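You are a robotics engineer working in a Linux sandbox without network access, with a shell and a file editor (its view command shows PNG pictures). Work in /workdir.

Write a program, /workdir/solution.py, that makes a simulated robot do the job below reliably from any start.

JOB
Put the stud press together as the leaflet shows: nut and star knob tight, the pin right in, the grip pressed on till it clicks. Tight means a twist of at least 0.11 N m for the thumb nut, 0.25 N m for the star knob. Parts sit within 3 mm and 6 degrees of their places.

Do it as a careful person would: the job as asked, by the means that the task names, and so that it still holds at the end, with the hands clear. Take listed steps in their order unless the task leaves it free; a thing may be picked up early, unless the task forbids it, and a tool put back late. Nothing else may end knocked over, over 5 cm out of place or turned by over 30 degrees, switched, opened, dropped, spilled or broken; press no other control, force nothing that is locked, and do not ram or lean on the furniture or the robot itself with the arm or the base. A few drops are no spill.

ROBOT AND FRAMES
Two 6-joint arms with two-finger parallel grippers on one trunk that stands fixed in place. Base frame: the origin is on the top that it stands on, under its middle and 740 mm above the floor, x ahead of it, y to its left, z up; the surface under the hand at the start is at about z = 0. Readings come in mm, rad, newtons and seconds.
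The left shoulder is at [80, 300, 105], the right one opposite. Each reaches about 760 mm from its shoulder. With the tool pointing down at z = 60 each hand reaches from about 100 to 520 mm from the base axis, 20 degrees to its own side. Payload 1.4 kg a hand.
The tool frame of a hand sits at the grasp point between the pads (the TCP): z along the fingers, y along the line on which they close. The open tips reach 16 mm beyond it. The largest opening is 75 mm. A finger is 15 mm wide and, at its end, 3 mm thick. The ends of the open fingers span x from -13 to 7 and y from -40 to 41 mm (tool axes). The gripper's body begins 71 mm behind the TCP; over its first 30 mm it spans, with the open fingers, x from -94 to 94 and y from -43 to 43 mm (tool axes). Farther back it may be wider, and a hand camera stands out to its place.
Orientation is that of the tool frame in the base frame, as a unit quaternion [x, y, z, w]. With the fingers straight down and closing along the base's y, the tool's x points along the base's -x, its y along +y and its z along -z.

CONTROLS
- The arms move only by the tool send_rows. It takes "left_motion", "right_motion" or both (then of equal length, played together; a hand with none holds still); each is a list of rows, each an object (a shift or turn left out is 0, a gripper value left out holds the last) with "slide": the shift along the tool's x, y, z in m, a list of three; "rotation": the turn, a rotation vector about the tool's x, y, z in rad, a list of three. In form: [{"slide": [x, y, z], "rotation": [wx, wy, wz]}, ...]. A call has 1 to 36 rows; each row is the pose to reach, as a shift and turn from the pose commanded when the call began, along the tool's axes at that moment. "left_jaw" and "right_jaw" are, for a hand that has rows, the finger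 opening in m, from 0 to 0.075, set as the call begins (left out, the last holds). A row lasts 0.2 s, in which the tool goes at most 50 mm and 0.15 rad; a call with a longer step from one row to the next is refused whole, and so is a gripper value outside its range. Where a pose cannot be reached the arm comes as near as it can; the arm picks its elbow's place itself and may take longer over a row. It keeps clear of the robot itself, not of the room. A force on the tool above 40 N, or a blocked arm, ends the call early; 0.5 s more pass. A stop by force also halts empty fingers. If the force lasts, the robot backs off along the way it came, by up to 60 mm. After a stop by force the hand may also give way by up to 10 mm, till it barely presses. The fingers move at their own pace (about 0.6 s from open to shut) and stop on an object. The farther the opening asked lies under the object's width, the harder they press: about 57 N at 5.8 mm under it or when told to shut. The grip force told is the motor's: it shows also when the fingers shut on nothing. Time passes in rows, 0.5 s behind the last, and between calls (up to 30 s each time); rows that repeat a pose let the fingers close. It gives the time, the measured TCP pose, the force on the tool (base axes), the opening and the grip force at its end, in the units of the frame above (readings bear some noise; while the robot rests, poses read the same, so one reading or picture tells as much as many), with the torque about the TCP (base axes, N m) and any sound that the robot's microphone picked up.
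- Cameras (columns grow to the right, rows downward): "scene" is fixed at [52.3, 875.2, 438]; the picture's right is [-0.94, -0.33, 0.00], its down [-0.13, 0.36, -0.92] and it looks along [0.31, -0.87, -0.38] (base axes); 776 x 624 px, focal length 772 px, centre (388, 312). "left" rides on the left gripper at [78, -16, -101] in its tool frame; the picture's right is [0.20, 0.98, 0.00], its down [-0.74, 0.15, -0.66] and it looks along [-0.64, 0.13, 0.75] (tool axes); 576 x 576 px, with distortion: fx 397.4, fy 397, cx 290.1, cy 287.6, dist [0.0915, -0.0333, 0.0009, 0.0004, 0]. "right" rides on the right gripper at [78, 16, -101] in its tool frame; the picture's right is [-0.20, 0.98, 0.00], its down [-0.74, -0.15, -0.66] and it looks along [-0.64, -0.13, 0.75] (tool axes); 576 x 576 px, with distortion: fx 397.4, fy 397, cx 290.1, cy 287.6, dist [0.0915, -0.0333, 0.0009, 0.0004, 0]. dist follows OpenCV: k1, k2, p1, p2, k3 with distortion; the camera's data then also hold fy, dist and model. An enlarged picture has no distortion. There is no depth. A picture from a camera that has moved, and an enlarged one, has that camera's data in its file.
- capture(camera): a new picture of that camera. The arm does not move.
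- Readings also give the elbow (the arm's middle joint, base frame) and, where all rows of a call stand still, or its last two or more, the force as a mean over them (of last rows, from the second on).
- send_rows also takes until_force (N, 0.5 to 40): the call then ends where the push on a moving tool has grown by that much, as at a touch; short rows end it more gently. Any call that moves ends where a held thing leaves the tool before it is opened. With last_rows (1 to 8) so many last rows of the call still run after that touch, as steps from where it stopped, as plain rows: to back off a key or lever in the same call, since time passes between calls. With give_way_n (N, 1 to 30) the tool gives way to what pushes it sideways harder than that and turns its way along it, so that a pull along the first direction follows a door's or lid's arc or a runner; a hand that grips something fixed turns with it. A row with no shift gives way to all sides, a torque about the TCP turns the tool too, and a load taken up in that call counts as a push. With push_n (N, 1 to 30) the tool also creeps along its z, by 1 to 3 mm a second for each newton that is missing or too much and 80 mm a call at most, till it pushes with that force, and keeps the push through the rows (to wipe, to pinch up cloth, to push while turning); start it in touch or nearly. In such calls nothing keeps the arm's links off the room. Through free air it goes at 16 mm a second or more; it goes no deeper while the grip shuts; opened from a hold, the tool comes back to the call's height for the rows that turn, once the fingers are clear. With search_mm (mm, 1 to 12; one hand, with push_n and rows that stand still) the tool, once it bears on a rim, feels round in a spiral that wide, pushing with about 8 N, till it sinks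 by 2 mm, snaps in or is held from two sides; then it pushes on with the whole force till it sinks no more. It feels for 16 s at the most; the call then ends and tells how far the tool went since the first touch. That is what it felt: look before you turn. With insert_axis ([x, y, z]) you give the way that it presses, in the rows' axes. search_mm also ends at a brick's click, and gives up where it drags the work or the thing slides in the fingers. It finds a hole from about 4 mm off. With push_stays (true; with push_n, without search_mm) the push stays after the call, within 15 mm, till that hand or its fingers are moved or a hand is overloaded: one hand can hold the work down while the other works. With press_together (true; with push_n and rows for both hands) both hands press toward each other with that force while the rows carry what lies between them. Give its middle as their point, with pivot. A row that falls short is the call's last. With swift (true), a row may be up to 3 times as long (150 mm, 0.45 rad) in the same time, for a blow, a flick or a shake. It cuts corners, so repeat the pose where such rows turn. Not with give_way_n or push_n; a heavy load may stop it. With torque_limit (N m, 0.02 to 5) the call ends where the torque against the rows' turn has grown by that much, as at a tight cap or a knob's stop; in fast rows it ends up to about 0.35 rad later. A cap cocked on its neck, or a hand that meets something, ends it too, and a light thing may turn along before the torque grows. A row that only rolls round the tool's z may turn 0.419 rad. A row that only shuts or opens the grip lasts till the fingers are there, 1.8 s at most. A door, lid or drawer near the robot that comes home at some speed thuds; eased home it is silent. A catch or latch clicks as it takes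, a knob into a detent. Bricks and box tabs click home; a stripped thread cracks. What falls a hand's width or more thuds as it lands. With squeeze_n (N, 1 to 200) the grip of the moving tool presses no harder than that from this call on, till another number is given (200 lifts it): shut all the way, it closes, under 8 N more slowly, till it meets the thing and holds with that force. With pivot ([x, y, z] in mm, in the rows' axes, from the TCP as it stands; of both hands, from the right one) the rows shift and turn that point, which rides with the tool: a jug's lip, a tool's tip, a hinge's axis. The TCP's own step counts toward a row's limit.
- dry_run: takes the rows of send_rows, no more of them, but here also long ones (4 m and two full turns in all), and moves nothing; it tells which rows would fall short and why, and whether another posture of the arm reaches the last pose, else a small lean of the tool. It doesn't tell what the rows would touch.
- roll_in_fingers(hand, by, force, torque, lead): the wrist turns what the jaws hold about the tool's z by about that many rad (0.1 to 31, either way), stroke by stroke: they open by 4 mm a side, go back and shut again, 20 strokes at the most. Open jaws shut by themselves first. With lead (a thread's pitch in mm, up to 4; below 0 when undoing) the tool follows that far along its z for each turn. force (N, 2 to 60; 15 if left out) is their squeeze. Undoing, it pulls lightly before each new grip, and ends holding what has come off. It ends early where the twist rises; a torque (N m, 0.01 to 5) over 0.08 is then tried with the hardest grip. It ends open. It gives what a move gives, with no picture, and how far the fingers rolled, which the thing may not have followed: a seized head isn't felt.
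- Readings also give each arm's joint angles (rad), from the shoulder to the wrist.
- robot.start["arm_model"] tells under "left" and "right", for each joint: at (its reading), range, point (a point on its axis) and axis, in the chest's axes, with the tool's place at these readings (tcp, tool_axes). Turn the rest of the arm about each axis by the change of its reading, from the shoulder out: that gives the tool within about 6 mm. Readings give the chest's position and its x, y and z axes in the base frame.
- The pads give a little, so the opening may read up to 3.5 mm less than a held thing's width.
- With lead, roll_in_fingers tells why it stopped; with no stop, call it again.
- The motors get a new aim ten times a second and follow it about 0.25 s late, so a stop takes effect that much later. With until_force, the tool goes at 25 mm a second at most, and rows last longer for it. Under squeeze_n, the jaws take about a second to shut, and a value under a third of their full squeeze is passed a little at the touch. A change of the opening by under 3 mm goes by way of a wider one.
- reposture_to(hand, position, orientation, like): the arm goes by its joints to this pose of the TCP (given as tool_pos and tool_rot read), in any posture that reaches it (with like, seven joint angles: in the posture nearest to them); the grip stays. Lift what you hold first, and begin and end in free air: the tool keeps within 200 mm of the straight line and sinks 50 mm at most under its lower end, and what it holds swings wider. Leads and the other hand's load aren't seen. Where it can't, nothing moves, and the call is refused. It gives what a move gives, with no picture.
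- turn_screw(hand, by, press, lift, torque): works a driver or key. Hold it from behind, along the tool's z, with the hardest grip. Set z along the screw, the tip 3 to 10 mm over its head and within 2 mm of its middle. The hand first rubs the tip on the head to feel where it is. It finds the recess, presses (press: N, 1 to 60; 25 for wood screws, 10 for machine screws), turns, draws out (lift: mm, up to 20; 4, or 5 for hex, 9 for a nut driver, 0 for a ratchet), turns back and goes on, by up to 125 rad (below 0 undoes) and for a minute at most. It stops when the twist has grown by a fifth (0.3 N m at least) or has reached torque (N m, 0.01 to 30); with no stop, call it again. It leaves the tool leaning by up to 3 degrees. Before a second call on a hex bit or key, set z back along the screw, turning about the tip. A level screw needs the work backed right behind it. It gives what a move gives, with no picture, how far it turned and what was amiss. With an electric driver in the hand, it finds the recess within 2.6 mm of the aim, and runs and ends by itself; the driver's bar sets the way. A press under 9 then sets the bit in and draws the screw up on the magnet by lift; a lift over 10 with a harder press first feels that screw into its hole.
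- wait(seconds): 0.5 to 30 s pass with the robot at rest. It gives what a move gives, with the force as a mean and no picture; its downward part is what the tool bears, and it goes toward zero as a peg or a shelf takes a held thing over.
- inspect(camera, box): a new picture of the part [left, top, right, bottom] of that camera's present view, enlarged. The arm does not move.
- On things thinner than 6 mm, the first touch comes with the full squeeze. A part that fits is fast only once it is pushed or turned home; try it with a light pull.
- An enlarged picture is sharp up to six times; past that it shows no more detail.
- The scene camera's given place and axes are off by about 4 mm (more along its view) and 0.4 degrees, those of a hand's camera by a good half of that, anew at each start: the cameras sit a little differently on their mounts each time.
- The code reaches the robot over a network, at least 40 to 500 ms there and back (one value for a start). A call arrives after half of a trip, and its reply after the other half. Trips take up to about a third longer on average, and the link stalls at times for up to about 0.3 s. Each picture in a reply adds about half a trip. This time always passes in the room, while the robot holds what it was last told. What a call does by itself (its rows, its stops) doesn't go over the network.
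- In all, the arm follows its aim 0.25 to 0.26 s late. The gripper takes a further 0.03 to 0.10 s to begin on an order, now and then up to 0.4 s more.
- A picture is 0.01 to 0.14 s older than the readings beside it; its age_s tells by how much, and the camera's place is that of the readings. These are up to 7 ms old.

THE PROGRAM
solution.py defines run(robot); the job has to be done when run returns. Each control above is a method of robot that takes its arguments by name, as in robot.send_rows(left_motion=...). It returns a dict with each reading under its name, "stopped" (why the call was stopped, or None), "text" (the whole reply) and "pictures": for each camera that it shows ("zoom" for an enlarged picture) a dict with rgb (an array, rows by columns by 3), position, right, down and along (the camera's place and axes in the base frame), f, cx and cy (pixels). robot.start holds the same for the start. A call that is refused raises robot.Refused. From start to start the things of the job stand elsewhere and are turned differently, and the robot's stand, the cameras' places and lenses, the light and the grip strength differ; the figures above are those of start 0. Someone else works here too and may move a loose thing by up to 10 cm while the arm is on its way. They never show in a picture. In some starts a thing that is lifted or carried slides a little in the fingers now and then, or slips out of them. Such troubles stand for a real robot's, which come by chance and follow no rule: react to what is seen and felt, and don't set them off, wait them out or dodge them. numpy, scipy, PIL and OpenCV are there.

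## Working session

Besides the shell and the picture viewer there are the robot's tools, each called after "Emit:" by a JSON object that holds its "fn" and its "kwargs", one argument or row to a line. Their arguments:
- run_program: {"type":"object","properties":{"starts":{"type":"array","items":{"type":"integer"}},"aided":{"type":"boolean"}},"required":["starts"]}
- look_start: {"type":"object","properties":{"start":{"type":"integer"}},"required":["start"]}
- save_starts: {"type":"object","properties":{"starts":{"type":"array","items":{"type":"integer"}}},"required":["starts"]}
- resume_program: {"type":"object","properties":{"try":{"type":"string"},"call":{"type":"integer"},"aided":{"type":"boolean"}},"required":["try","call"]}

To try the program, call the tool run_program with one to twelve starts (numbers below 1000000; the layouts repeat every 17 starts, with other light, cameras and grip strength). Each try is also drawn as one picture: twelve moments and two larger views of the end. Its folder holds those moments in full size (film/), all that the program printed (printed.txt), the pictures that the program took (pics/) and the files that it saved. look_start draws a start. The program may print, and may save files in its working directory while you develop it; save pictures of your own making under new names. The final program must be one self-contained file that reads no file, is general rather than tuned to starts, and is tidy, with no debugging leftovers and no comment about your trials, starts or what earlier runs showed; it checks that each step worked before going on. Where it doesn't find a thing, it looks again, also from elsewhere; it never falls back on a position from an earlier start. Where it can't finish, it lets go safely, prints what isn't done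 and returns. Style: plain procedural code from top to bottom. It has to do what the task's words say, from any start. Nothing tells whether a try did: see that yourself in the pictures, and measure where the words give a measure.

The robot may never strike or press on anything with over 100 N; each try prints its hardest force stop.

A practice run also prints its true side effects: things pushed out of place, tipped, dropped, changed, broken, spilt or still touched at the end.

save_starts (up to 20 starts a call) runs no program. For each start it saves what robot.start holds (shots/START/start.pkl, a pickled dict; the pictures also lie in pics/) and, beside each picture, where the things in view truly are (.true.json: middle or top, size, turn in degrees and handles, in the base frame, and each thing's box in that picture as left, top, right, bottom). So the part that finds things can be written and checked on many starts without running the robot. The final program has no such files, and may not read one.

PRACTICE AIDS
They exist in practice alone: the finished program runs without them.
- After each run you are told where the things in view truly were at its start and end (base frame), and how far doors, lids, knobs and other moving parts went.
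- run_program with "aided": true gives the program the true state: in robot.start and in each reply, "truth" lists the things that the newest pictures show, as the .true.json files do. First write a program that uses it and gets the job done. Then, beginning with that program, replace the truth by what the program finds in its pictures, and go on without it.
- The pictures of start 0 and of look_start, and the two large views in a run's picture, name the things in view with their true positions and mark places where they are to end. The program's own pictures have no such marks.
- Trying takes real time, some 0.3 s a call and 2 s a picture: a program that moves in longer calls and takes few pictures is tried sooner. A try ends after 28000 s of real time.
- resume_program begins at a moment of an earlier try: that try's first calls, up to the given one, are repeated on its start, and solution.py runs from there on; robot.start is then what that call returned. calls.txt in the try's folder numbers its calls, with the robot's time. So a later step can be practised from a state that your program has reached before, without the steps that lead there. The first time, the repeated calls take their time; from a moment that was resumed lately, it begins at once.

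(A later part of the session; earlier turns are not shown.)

```bash
cd /workdir && ls src w && wc -l src/*
```

```text
src:
01_geometry.py
02_arm.py
03_motion.py
04_pictures.py
05_shapes.py
06_parts.py
07_fitting.py

w:
P11.pkl
__pycache__
a1.py
a2.py
a3.py
a4.py
a5.py
a6.py
a7.py
ba.py
ba11.pkl
big.png
close11.pkl
d_base.png
d_die.png
d_grip.png
d_guide.png
d_head.png
d_knob.png
d_lever.png
d_nut.png
d_pin.png
d_ram.png
d_spring.png
devlog.py
dims.py
exp_close.py
f1.py
kin.py
leaf.png
leaflet_keep.png
lib.py
m.png
m2.png
mont.py
r1.py
rect.py
reg.py
v1.py
   81 src/01_geometry.py
  121 src/02_arm.py
   80 src/03_motion.py
  216 src/04_pictures.py
   98 src/05_shapes.py
   49 src/06_parts.py
  108 src/07_fitting.py
  753 total
```

```bash
cd /workdir && cat src/01_geometry.py src/02_arm.py src/03_motion.py
```

```text
"""Puts the stud press together.

The arms first calibrate themselves against the bench's pattern. Every part is then found by fitting its
shape to the hand cameras' pictures, picked up, measured again in the fingers, fitted and checked.
Lengths are in mm, angles in rad, poses are 4 x 4 matrices.
"""
from types import SimpleNamespace as Record

import cv2
import numpy as np
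from scipy.linalg import block_diag
from scipy.spatial import ConvexHull
from scipy.spatial.transform import Rotation

HANDS = ("left", "right")
OTHER = {"left": "right", "right": "left"}
SIDE = {"left": 1.0, "right": -1.0}
X, Y, Z = np.eye(3)
DEG = np.pi / 180


# ---------------------------------------------------------------- geometry

def norm(v):
    return np.sqrt(np.sum(np.square(v), axis=-1))


def unit(v):
    return np.asarray(v, float) / np.maximum(norm(v), 1e-12)[..., None]


def rot(vector):
    """Rotation matrices from rotation vectors."""
    return Rotation.from_rotvec(vector).as_matrix()


def rotvec(matrix):
    return Rotation.from_matrix(matrix[..., :3, :3]).as_rotvec()


def pose(place=(0, 0, 0), axes=np.eye(3)):
    place, axes = np.asarray(place, float), np.asarray(axes, float)
    result = np.zeros(np.broadcast_shapes(place.shape[:-1], axes.shape[:-2]) + (4, 4))
    result[..., :3, :3], result[..., :3, 3], result[..., 3, 3] = axes, place, 1
    return result


def turn(axis, angle):
    """Poses that turn about an axis through the origin."""
    return pose(axes=rot(np.multiply.outer(angle, axis)))


def inverse(frame):
    axes = np.swapaxes(frame[..., :3, :3], -1, -2)
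    return pose(-(axes @ frame[..., :3, 3:])[..., 0], axes)


def apply(frame, points):
    """Points of a frame (or of many frames) in its parent's axes."""
    points = np.asarray(points, float)
    if points.ndim == 1:
        return frame[..., :3, :3] @ points + frame[..., :3, 3]
    return points @ np.swapaxes(frame[..., :3, :3], -1, -2) + frame[..., None, :3, 3]


def shifted(frame, shift):
    return pose(shift) @ frame


def nudged(frame, step):
    """The frame shifted by step[:3] and turned about its own origin by step[3:], in its parent's axes."""
    return pose(frame[..., :3, 3] + step[..., :3], rot(step[..., 3:]) @ frame[..., :3, :3])


def difference(goal, frame):
    """The step that nudges the frame to the goal."""
    return np.concatenate([(goal - frame)[..., :3, 3], rotvec(goal @ inverse(frame))], axis=-1)


def angle_between(a, b):
    return np.arccos(np.clip(np.sum(unit(a) * unit(b), axis=-1), -1, 1))
# ---------------------------------------------------------------- the arms' geometry

SHOULDER_OUT, SHOULDER_UP, UPPER_ARM, FOREARM, WRIST_LINK = 20.0, 105.0, 264.0, 252.3, 74.1
WRIST_TO_TCP = np.array([44.05, 0.0, 166.2])
JOINT_LOW = np.array([-2.4, -1.536, 0.12, -1.295, -1.45, -2.059])
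JOINT_HIGH = np.array([2.4, 2.059, 2.814, 1.776, 1.45, 2.059])
PLAY = np.array([0.11, 0.06, 0.1, 0.11, 0.09, 0.0]) * DEG

# An arm's errors: shift and turn of its foot, joint offsets, shift and turn of its camera, sag per N m.
FOOT, OFFSETS, MOUNT, SAG = slice(0, 6), slice(6, 12), slice(12, 18), slice(18, 22)
ERROR_USUAL = np.r_[0, 0, 0, 0, -1.0, np.zeros(13), 0.035, 0.03, 0.28, 1.15] * DEG
ERROR_SPREAD = np.r_[10, 10, 3, np.array([0.3, 0.5, 0.5, 0.3, 1, 1, 3, 3, 3]) * DEG,
                     1.5, 1.5, 2.0, np.array([0.2, 0.2, 0.2, 0.015, 0.03, 0.06, 0.12]) * DEG]


def chain(joints):
    """Tool pose and the points shoulder, elbow, wrist, wrist centre, in the frame of the arm's foot."""
    joints = np.asarray(joints, float)
    pitch = np.cumsum(joints[..., 1:4], axis=-1)
    links = np.array([UPPER_ARM, FOREARM, WRIST_LINK])
    zero = np.zeros(joints.shape[:-1] + (1,))
    out = SHOULDER_OUT + np.concatenate([zero, np.cumsum(links * np.sin(pitch), axis=-1)], axis=-1)
    up = SHOULDER_UP + np.concatenate([zero, np.cumsum(links * np.cos(pitch), axis=-1)], axis=-1)
    points = np.stack([out * np.cos(joints[..., :1]), out * np.sin(joints[..., :1]), up], axis=-1)
    axes = (rot(joints[..., :1] * Z) @ rot(pitch[..., 2:] * Y)
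            @ rot(joints[..., 4:5] * X) @ rot(joints[..., 5:] * Z))
    return pose(points[..., 3, :] + axes @ WRIST_TO_TCP, axes), points


def wrapped(angle):
    return (angle + np.pi) % (2 * np.pi) - np.pi


def unchain(tool):
    """Joint angles for tool poses in the frame of the arm's foot; out of reach, the elbow comes out straight."""
    axes = tool[..., :3, :3]
    centre = tool[..., :3, 3] - axes @ WRIST_TO_TCP
    turret = np.arctan2(centre[..., 1], centre[..., 0])
    local = rot(-turret[..., None] * Z) @ axes
    pitch = np.arctan2(local[..., 0, 2], local[..., 2, 2])
    sway = -np.arcsin(np.clip(local[..., 1, 2], -1, 1))
    roll = np.arctan2(local[..., 1, 0], local[..., 1, 1])
    out = np.hypot(centre[..., 0], centre[..., 1]) - SHOULDER_OUT - WRIST_LINK * np.sin(pitch)
    up = centre[..., 2] - SHOULDER_UP - WRIST_LINK * np.cos(pitch)
    elbow = np.arccos(np.clip((out ** 2 + up ** 2 - UPPER_ARM ** 2 - FOREARM ** 2) / (2 * UPPER_ARM * FOREARM), -1, 1))
    shoulder = np.arctan2(out, up) - np.arctan2(FOREARM * np.sin(elbow), UPPER_ARM + FOREARM * np.cos(elbow))
    return np.stack([turret, shoulder, elbow, wrapped(pitch - shoulder - elbow), sway, roll], axis=-1)


def joint_errors(errors, joints):
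    """How far the joints truly stand from their readings: their offsets, and play and sag under the arm's weight."""
    upright = np.array(joints, float)
    upright[..., 0] = 0
    tool, points = chain(upright)
    hand = apply(tool, [-44.0, 0.0, -100.0])
    shoulder, elbow, wrist, centre = np.moveaxis(points[..., 0], -1, 0)
    at_wrist = 0.8 * (centre - wrist) + 0.7 * (hand[..., 0] - wrist)
    at_elbow = at_wrist + 2.0 * (wrist - elbow)
    at_shoulder = at_elbow + 3.2 * (elbow - shoulder)
    sideways = -0.7 * hand[..., 1] * np.cos(upright[..., 1:4].sum(axis=-1))
    result = np.zeros_like(upright) + errors[OFFSETS]
    load = 9.8e-3 * np.stack([at_shoulder, at_elbow, at_wrist, sideways], axis=-1)
    result[..., 1:5] += errors[SAG] * load + PLAY[1:5] * np.tanh(load / [0.6, 0.3, 0.05, 0.05])
    return result


def true_chain(arm, joints, errors=None):
    """Where the tool and the arm's joints truly are at these joint readings."""
    errors = arm.errors if errors is None else errors
    foot = nudged(arm.foot, errors[FOOT])
    tool, points = chain(joints + joint_errors(errors, joints))
    return foot @ tool, apply(foot, points)


def joints_for(arm, tool):
    """The joint readings at which the tool truly has these poses."""
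    joints = unchain(inverse(nudged(arm.foot, arm.errors[FOOT])) @ tool)
    return joints - joint_errors(arm.errors, joints - joint_errors(arm.errors, joints))


def joint_room(joints):
    """How far the joint nearest to one of its ends is from it."""
    return np.minimum(joints - JOINT_LOW, JOINT_HIGH - joints).min(axis=-1)


def camera_pose(arm, joints, errors=None):
    errors = arm.errors if errors is None else errors
    return true_chain(arm, joints, errors)[0] @ nudged(arm.mount, errors[MOUNT])


def told_tool(reply, hand):
    return pose(reply[hand + "_tool_pos"], Rotation.from_quat(reply[hand + "_tool_rot"]).as_matrix())


def told_camera(picture):
    axes = np.array([picture["right"], picture["down"], picture["along"]]).T
    return pose(picture["position"], Rotation.from_matrix(axes).as_matrix())


def new_arm(start, hand):
    foot = pose(np.r_[start["arm_model"][hand]["point"][0][:2], 0])
    joints = unchain(inverse(foot) @ told_tool(start, hand))
    mount = inverse(told_tool(start, hand)) @ told_camera(start["pictures"][hand])
    return Record(name=hand, foot=foot, mount=mount, errors=ERROR_USUAL.copy(), joints=joints, motors=joints,
                  aim=told_tool(start, hand), tool=None, force=np.zeros(3), torque=np.zeros(3), gap=75.0, squeeze=0.0,
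                  holds=None, grasp=None)


def take_readings(cell, reply):
    """Notes what a reply tells of both arms. The turret trails its motor by its play."""
    for arm in cell.arms.values():
        arm.motors = unchain(inverse(arm.foot) @ told_tool(reply, arm.name))
        turret = np.clip(arm.joints[0], arm.motors[0] - PLAY[0], arm.motors[0] + PLAY[0])
        arm.joints = np.r_[turret, arm.motors[1:]]
        arm.tool = true_chain(arm, arm.joints)[0]
        arm.force = np.array(reply.get(arm.name + "_mean force", reply[arm.name + "_ft_force"]))
        arm.torque = np.array(reply[arm.name + "_torque"])
        arm.gap, arm.squeeze = reply[arm.name + "_finger_gap"], reply[arm.name + "_grip_force"]
        if arm.holds:
            arm.holds.pose = arm.tool @ arm.grasp
    return reply
# ---------------------------------------------------------------- moving

def told_pose(arm, joints):
    """The tool pose that the robot reads, and is to be told, at these joint readings."""
    return arm.foot @ chain(joints)[0]


def send(cell, arm, aims, **options):
    """One call of rows through these told poses. Keeps track of where the command stands afterwards."""
    steps = inverse(arm.aim) @ np.array(aims)
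    rows = [{"slide": (step[:3, 3] / 1000).tolist(), "rotation": rotvec(step).tolist()} for step in steps]
    if "jaw" in options:
        options[arm.name + "_jaw"] = float(np.clip(options.pop("jaw"), 0, 75)) / 1000
    reply = take_readings(cell, cell.robot.send_rows(**{arm.name + "_motion": rows}, **options))
    reached = told_tool(reply, arm.name)
    if reply["stopped"]:
        log('STOP', arm.name, reply["stopped"][:150], arm.force)  #DEV
        way = [nudged(a, difference(b, a) * part) for a, b in zip([arm.aim, *aims], aims) for part in np.linspace(0, 1, 9)]
        arm.aim = min(way, key=lambda aim: norm(difference(reached, aim) * [1, 1, 1, 100, 100, 100]))
    else:
        arm.aim = np.array(aims[-1])
    if "push_n" in options or "give_way_n" in options:
        arm.aim[:3, 3] = reached[:3, 3]
    return reply


def send_all(cell, arm, aims, **options):
    """Rows in as many calls as it takes, up to the first stop."""
    for first in range(0, len(aims), 36):
        reply = send(cell, arm, aims[first:first + 36], **options)
        if reply["stopped"]:
            break
    return reply


def line(start, goal, pace):
    """Poses along the straight way, so many mm a row at the most."""
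    step = difference(goal, start)
    count = int(max(norm(step[:3]) / pace, norm(step[3:]) / min(0.12, pace / 60))) + 1
    return nudged(start, np.outer(np.arange(1, count + 1) / count, step))


def recentre(arm):
    """In free air the command lies where the tool is read to be; mends the bookkeeping where it has drifted."""
    off = difference(told_pose(arm, arm.motors), arm.aim)
    share = np.repeat([1 if norm(off[:3]) > 4 else 0.2, 1 if norm(off[3:]) > 1.5 * DEG else 0.15], 3)
    arm.aim = nudged(arm.aim, off * share)


def follow(cell, arm, corners, pace=35.0, **options):
    """Goes through these joint readings, starting and ending gently."""
    recentre(arm)
    corners = [unchain(inverse(arm.foot) @ arm.aim), *corners]
    way = told_pose(arm, np.concatenate([np.linspace(a, b, 200) for a, b in zip(corners, corners[1:])]))
    strides = inverse(way[:-1]) @ way[1:]
    effort = np.r_[0, np.cumsum(np.maximum(norm(strides[:, :3, 3]) / pace, norm(rotvec(strides)) / 0.12))]
    count = int(effort[-1]) + 3
    speed = np.minimum(1, np.minimum(np.arange(1, count + 1), np.arange(count, 0, -1)) / 3)
    marks = np.searchsorted(effort, np.cumsum(speed)[:-1] / speed.sum() * effort[-1])
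    return send_all(cell, arm, [*way[marks], way[-1]], **options)


def slide(cell, arm, goal, pace=10.0, **options):
    """Goes straight to a true tool pose."""
    aims = told_pose(arm, joints_for(arm, line(arm.tool, goal, pace)))
    return send_all(cell, arm, aims, **options)


def settle(cell, arm, goal, within=0.45, tries=5):
    """Takes out what the soft joints leave between the tool and a true pose in free air."""
    for _ in range(tries):
        miss = difference(goal, arm.tool)
        if norm(miss[:3]) < within and norm(miss[3:]) < 0.7 * DEG:
            break
        send(cell, arm, line(arm.aim, nudged(arm.aim, miss * 0.8), 10.0))


def jaws(cell, arm, opening, squeeze=200.0):
    """Sets the fingers and waits till they are there."""
    return send(cell, arm, [arm.aim] * (6 if opening == 0 else 3), jaw=opening, squeeze_n=float(squeeze))
```

```bash
cd /workdir && cat src/04_pictures.py src/05_shapes.py
```

```text
# ---------------------------------------------------------------- pictures

def project(view, points):
    """Pixel positions (column, row) of points."""
    local = (points - view.pose[:3, 3]) @ view.pose[:3, :3]
    depth = np.maximum(local[..., 2], 1.0)
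    x, y = local[..., 0] / depth, local[..., 1] / depth
    if view.dist is not None:
        k1, k2, p1, p2 = view.dist[:4]
        r2 = np.minimum(x * x + y * y, 1.5)
        gain = 1 + r2 * (k1 + k2 * r2)
        x, y = (x * gain + 2 * p1 * x * y + p2 * (r2 + 2 * x * x),
                y * gain + 2 * p2 * x * y + p1 * (r2 + 2 * y * y))
    return np.stack([x, y], axis=-1) * view.focal + view.centre


def sight_lines(view, pixels):
    """Directions, in the camera's axes, in which pixels look."""
    flat = (np.asarray(pixels, float).reshape(-1, 2) - view.centre) / view.focal
    if view.dist is not None:
        flat = cv2.undistortPoints(flat[:, None], np.eye(3), view.dist)[:, 0]
    return np.c_[flat, np.ones(len(flat))]


def meet_level(camera, lines, height=0.0):
    """Where sight lines meet a level plane."""
    ways = (camera[..., :3, :3] @ lines[..., None])[..., 0]
    return camera[..., :3, 3] + ways * ((height - camera[..., 2, 3]) / ways[..., 2])[..., None]


def sample(image, pixels, outside=0.0):
    """The image's values at pixel positions, given in rows and columns of positions."""
    return cv2.remap(image, pixels.astype(np.float32), None, cv2.INTER_LINEAR,
                     borderMode=cv2.BORDER_CONSTANT, borderValue=(outside,) * 3)


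def new_view(picture, camera):
    dist = picture.get("dist")
    return Record(camera=camera, rgb=np.ascontiguousarray(picture["rgb"], np.uint8), pose=told_camera(picture),
                  focal=np.array([picture["f"], picture.get("fy", picture["f"])]),
                  centre=np.array([picture["cx"], picture["cy"]]) - 0.5,
                  dist=None if dist is None else np.array(dist, float), joints=None, gap=None)


def hand_view(arm, picture):
    """A hand camera's picture with the camera's true pose."""
    view = new_view(picture, arm.name)
    motors = unchain(inverse(arm.foot) @ view.pose @ inverse(arm.mount))
    view.joints, view.gap = arm.joints + 0.7 * (motors - arm.motors), arm.gap
    view.pose = camera_pose(arm, view.joints)
    return view


def tints(rgb, blur):
    """Log red over green, log blue over green and log brightness of each pixel."""
    logs = np.log(cv2.GaussianBlur(rgb.astype(np.float32), (0, 0), blur) + 4)
    return np.dstack([logs[..., 0] - logs[..., 1], logs[..., 2] - logs[..., 1], logs.mean(axis=2)])


def bench_tint(views):
    """The bench's tint in one camera: the commonest greenish one in its pictures."""
    found = np.concatenate([tints(view.rgb[::3, ::3], 1.0).reshape(-1, 3) for view in views])
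    found = found[(found[:, 2] > 3.9) & (found[:, 0] < -0.03) & (found[:, 0] + found[:, 1] < -0.3), :2]
    tint = np.median(found, axis=0)
    for reach in (0.15, 0.08, 0.05):
        tint = found[norm(found - tint) < reach].mean(axis=0)
    return tint


# ---------------------------------------------------------------- calibration against the bench's pattern

MAP_CORNER, MAP_SIZE = np.array([-60.0, -560.0]), np.array([760, 1120])


def bench_map(cell, view, scale):
    """The bench's pattern in a view as if seen from straight above, and where it is valid."""
    x, y = np.meshgrid(*[MAP_CORNER[i] + np.arange(0, MAP_SIZE[i], 4) + 2 - scale / 2 for i in (0, 1)])
    ground = np.dstack([x, y, np.zeros_like(x)])
    size = tuple(int(n) for n in MAP_SIZE // scale)
    pixels = cv2.resize(project(view, ground).astype(np.float32), size)
    steep = cv2.resize((norm(ground - view.pose[:3, 3]) < 2 * view.pose[2, 3]).astype(np.uint8), size)
    tint = tints(view.rgb, 1.5)
    bench = ((norm(tint[..., :2] - cell.bench[view.camera]) < 0.09) & (tint[..., 2] > 3.7)).astype(np.uint8)
    bench = cv2.erode(cv2.morphologyEx(bench, cv2.MORPH_CLOSE, np.ones((3, 3))), np.ones((11, 11)))
    valid = cv2.erode(sample(bench, pixels) * steep, np.ones((3, 3))).astype(np.float32)
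    flat = sample(tints(view.rgb, 0.5 * scale)[..., 2], pixels) * valid
    fine, coarse = [cv2.GaussianBlur(flat, (0, 0), blur) / (cv2.GaussianBlur(valid, (0, 0), blur) + 1e-6)
                    for blur in (0.7, 3.5)]
    return np.clip(fine - coarse, -0.05, 0.05) * valid, valid


def find_patch(patch, area):
    """How far from the area's middle the patch lies in it, or None."""
    scores = cv2.matchTemplate(area, patch, cv2.TM_CCOEFF_NORMED)
    _, best, _, (i, j) = cv2.minMaxLoc(scores)
    if best < 0.42 or min(i, j) < 1 or max(i, j) > len(scores) - 2:
        return None
    before, after = np.array([scores[j, i - 1], scores[j - 1, i]]), np.array([scores[j, i + 1], scores[j + 1, i]])
    return np.array([i, j]) - len(scores) // 2 + 0.5 * (before - after) / np.minimum(before + after - 2 * best, -1e-6)


def shared_spots(cell, views, scale, reach):
    """Spots of the bench that several views show: for each sighting its spot, its view and its sight line."""
    half, step = 14, 24 // scale
    maps, cover = [], []
    for view in views:
        pattern, valid = bench_map(cell, view, scale)
        maps.append(pattern)
        cover.append(cv2.blur(valid, (2 * half, 2 * half))[::step, ::step].copy())
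    cover, rim = np.array(cover), half + reach
    eyes = np.array([view.pose[:3, 3] for view in views])
    sightings = []
    for spot, (j, i) in enumerate(np.argwhere((cover > 0.8).sum(axis=0) > 1)):
        x, y = i * step, j * step
        if min(x, y, maps[0].shape[1] - x, maps[0].shape[0] - y) < rim:
            continue
        place = np.r_[MAP_CORNER + scale * np.array([x, y]), 0]
        first, *rest = sorted(np.flatnonzero(cover[:, j, i] > 0.8), key=lambda k: norm(eyes[k] - place))
        patch = maps[first][y - half:y + half, x - half:x + half]
        shifts = [(k, find_patch(patch, maps[k][y - rim:y + rim, x - rim:x + rim])) for k in rest]
        found = [(spot, k, *(place + scale * np.r_[shift, 0])) for k, shift in shifts if shift is not None]
        if found:
            sightings += [(spot, first, *place)] + found
    sightings = np.array(sightings).reshape(-1, 5)
    owners, lines = sightings[:, 1].astype(int), np.zeros((len(sightings), 3))
    for k in np.unique(owners):
        lines[owners == k] = sight_lines(views[k], project(views[k], sightings[owners == k, 2:]))
    return np.unique(sightings[:, 0], return_inverse=True)[1], owners, lines


def view_poses(cell, views, errors):
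    poses = np.zeros((len(views), 4, 4))
    for hand, own in zip(HANDS, errors.reshape(2, -1)):
        mine = [k for k, view in enumerate(views) if view.camera == hand]
        poses[mine] = camera_pose(cell.arms[hand], np.array([views[k].joints for k in mine]), own)
    return poses


def pull_on_views(poses, places, sightings, slack):
    """The normal equations for nudging the views, the spots' places solved out, and each sighting's miss in pixels."""
    spots, owners, lines = sightings
    ways, axes = places[spots] - poses[owners, :3, 3], np.swapaxes(poses[owners, :3, :3], 1, 2)
    local = (axes @ ways[..., None])[..., 0]
    flat = local[:, :2] / local[:, 2:]
    miss = 400 * (flat - lines[:, :2])
    gain = 1 / (1 + (norm(miss) / slack) ** 2) / (0.2 + slack)
    slope = (axes[:, :2] - flat[..., None] * axes[:, 2:]) * (400 * gain / local[:, 2])[:, None, None]
    terms = np.concatenate([-slope, np.cross(slope, ways[:, None]), (gain[:, None] * miss)[..., None], slope[..., :2]], axis=2)
    products = np.swapaxes(terms, 1, 2) @ terms
    by_view, by_spot = np.zeros((len(poses), 9, 9)), np.zeros((len(places), 9, 9))
    np.add.at(by_view, owners, products)
    np.add.at(by_spot, spots, products)
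    whiten = np.linalg.cholesky(np.linalg.inv(by_spot[:, 7:, 7:] + 1e-9 * np.eye(2)))
    coupling = np.zeros((len(poses), 6, len(places), 2))
    coupling[owners, :, spots] = products[:, :6, 7:] @ whiten[spots]
    coupling = coupling.reshape(6 * len(poses), -1)
    return (block_diag(*by_view[:, :6, :6]) - coupling @ coupling.T,
            coupling @ (by_spot[:, 6:7, 7:] @ whiten).ravel() - by_view[:, :6, 6].ravel(), norm(miss))


def fit_errors(cell, views, sightings, slacks):
    """Fits both arms' errors so that all sightings of a spot meet. Gives the share of them that then do."""
    spots, owners, lines = sightings
    usual, spread = np.tile(ERROR_USUAL, 2), np.tile(ERROR_SPREAD, 2)
    state = (np.concatenate([cell.arms[hand].errors for hand in HANDS]) - usual) / spread
    noise, noise_spread = np.zeros((len(views), 6)), np.repeat([0.25, 0.06 * DEG], 3)
    weights = np.full(len(spots), 1e-6)
    weights[np.unique(spots, return_index=True)[1]] = 1
    for slack in slacks:
        exact = view_poses(cell, views, usual + spread * state)
        poses = nudged(exact, noise * noise_spread)
        met = meet_level(poses[owners], lines)
        places = np.stack([np.bincount(spots, weights * met[:, i]) / np.bincount(spots, weights) for i in range(3)], axis=1)
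        stiffness, pull, misses = pull_on_views(poses, places, sightings, slack)
        weights = 1 / (1 + (misses / slack) ** 2) ** 2
        slopes = [difference(view_poses(cell, views, usual + spread * (state + 1e-3 * step)), exact).ravel() * 1e3
                  for step in np.eye(len(state))]
        slopes = np.r_[slopes, np.diag(np.tile(noise_spread, len(views)))]
        step = np.linalg.solve(slopes @ stiffness @ slopes.T + np.eye(len(slopes)), slopes @ pull - np.r_[state, noise.ravel()])
        state, noise = state + step[:len(state)], noise + step[len(state):].reshape(-1, 6)
    for hand, own in zip(HANDS, (usual + spread * state).reshape(2, -1)):
        cell.arms[hand].errors = own
    for view, camera in zip(views, nudged(view_poses(cell, views, usual + spread * state), noise * noise_spread)):
        view.pose = camera
    log('calib', len(spots), np.median(misses), np.mean(misses < 1), noise.std(), abs(state).max(), abs(state).argmax())  #DEV
    return np.mean(misses < 1)


def calibrate(cell, views):
    """Finds the arms' errors, coarsely first. Tells whether the views then agree."""
    for hand in HANDS:
        cell.bench[hand] = bench_tint([view for view in views if view.camera == hand])
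    for scale, reach, slacks in ((2, 28, (40, 25, 15, 10, 6, 4, 3, 2)), (2, 10, (6, 3, 2, 1)), (1, 4, (1.5, 0.7, 0.4))):
        sightings = shared_spots(cell, views, scale, reach)
        if len(sightings[0]) < 100:
            return False
        meeting = fit_errors(cell, views, sightings, slacks)
    return meeting > 0.7 and len(sightings[0]) > 20 * len(views)


def look(cell, arm, points=None):
    """A picture from a hand's camera; with points, enlarged round them."""
    if points is None:
        picture = cell.robot.capture(camera=arm.name)["pictures"][arm.name]
    else:
        lens = cell.lenses[arm.name]
        lens.pose = camera_pose(arm, arm.joints)
        pixels, size = project(lens, points), lens.rgb.shape[0]
        half = np.clip(np.ptp(pixels, axis=0).max() / 2 + 18, size / 12, size / 2)
        middle = np.clip((pixels.min(axis=0) + pixels.max(axis=0)) / 2, half, size - half)
        box = [int(round(v)) for v in (*(middle - half), *(middle + half))]
        picture = cell.robot.inspect(camera=arm.name, box=box)["pictures"]["zoom"]
    view = hand_view(arm, picture)
    arm.joints, arm.tool = view.joints, true_chain(arm, view.joints)[0]
    cell.seen.append(view)  #DEV
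    return view
# ---------------------------------------------------------------- shapes, made of convex solids

def arc(centre, radius, first=0.0, last=360.0, count=36):
    angles = np.linspace(first, last, count + 1) * DEG
    return np.asarray(centre, float) + radius * np.c_[np.cos(angles), np.sin(angles)]


def prism(outline, low, high, axis=2):
    """Corners of an outline drawn out along an axis."""
    return np.concatenate([np.insert(np.asarray(outline, float), axis, level, axis=1) for level in (low, high)])


def box(xs, ys, zs):
    return np.array([(x, y, z) for x in xs for y in ys for z in zs], float)


def lathe(profile, centre=(0, 0), axis=2):
    """Corners of a turned solid, from (radius, level) pairs."""
    return np.concatenate([np.insert(arc(centre, radius)[:-1], axis, level, axis=1) for radius, level in profile])


def rim(outline, level, facing, axis=2):
    """A closed line on a face, such as a hole's rim, with the way that the face looks."""
    return np.insert(np.asarray(outline, float), axis, level, axis=1), facing * np.eye(3)[axis]


def new_solid(corners):
    hull = ConvexHull(corners)
    middle = (corners.min(axis=0) + corners.max(axis=0)) / 2
    return Record(hull=hull, corners=corners[hull.vertices], planes=np.unique(hull.equations.round(4), axis=0),
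                  middle=middle, radius=norm(corners - middle).max())


def distance_to(solids, points, reach=np.inf):
    """About how far points lie outside the solids (below zero: inside); beyond the reach it is not worked out."""
    result = np.full(points.shape[:-1], reach)
    for solid in solids:
        near = norm(points - solid.middle) < solid.radius + reach
        if near.any():
            depth = (points[near] @ solid.planes[:, :3].T + solid.planes[:, 3]).max(axis=-1)
            result[near] = np.minimum(result[near], depth)
    return result


def edge_points(a, b, one, two, spacing):
    """Rows of: a point on an edge, the edge's direction, its two faces' normals, the length that it stands for."""
    lengths = norm(b - a)
    counts = np.ceil(lengths / spacing).astype(int)
    edge = np.repeat(np.arange(len(a)), counts)
    share = (np.arange(len(edge)) - np.repeat(np.cumsum(counts) - counts, counts) + 0.5) / counts[edge]
    return np.c_[a[edge] + (b - a)[edge] * share[:, None], unit(b - a)[edge], one[edge], two[edge],
                 lengths[edge] / counts[edge]]


def new_shape(pieces, rims=(), spacing=1.5):
    """A shape with the points on its edges that a picture may show, and points that fill it."""
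    solids = [new_solid(np.asarray(piece, float)) for piece in pieces]
    edges = []
    for solid in solids:
        hull, normals = solid.hull, solid.hull.equations[:, :3]
        face, corner = np.nonzero(hull.neighbors > np.arange(len(normals))[:, None])
        bent = np.sum(normals[face] * normals[hull.neighbors[face, corner]], axis=1) < 0.9999
        face, corner = face[bent], corner[bent]
        ends = [hull.points[hull.simplices[face, (corner + k) % 3]] for k in (1, 2)]
        rows = edge_points(*ends, normals[face], normals[hull.neighbors[face, corner]], spacing)
        out = unit(rows[:, 6:9] + rows[:, 9:12])
        around = [rows[:, :3] + 0.25 * (out * np.cos(a) + np.cross(rows[:, 3:6], out) * np.sin(a))
                  for a in (np.arange(24) + 0.5) * 15 * DEG]
        filled, own = [(distance_to(group, np.array(around), 1.0) < 0.005).sum(axis=0) for group in (solids, [solid])]
        edges.append(rows[(filled == own) | ((abs(filled - 12) > 1) & (filled < 22))])
    for points, normal in rims:
        normals = np.tile(normal, (len(points), 1))
        edges.append(edge_points(points, np.roll(points, -1, axis=0), normals, normals, spacing))
    edges = np.concatenate(edges)
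    bend = np.sum(edges[:, 6:9] * edges[:, 9:12], axis=1)
    corners = np.concatenate([solid.corners for solid in solids])
    low, high = corners.min(axis=0), corners.max(axis=0)
    cloud = np.random.default_rng(0).uniform(low - 7, high + 7, (12000, 3))
    depth = distance_to(solids, cloud)
    return Record(solids=solids, edges=edges, sharp=(bend < 0.8) | (bend > 0.99995), corners=corners,
                  bounds=box(*zip(low, high)), middle=cloud[depth < 0].mean(axis=0), radius=norm(high - low) / 2,
                  core=cloud[depth < -0.5][:250], halo=cloud[(depth > 2) & (depth < 7)][:350])


def hidden(solids, eye, points):
    """Which points lie behind one of the solids, seen from the eye."""
    result = np.zeros(len(points), bool)
    lengths = norm(eye - points)
    ways = (eye - points) / lengths[:, None]
    for solid in solids:
        near = np.flatnonzero(~result & (norm(np.cross(solid.middle - points, ways)) < solid.radius))
        height = points[near] @ solid.planes[:, :3].T + solid.planes[:, 3] + 0.12
        climb = ways[near] @ solid.planes[:, :3].T
        crossing = -height / np.where(abs(climb) < 1e-9, 1e-9, climb)
        enters = np.where(climb <= -1e-9, crossing, 0).max(axis=1, initial=0)
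        leaves = np.where(climb > -1e-9, crossing, np.inf).min(axis=1, initial=np.inf)
        result[near] = enters < np.minimum(leaves, lengths[near])
    return result
```

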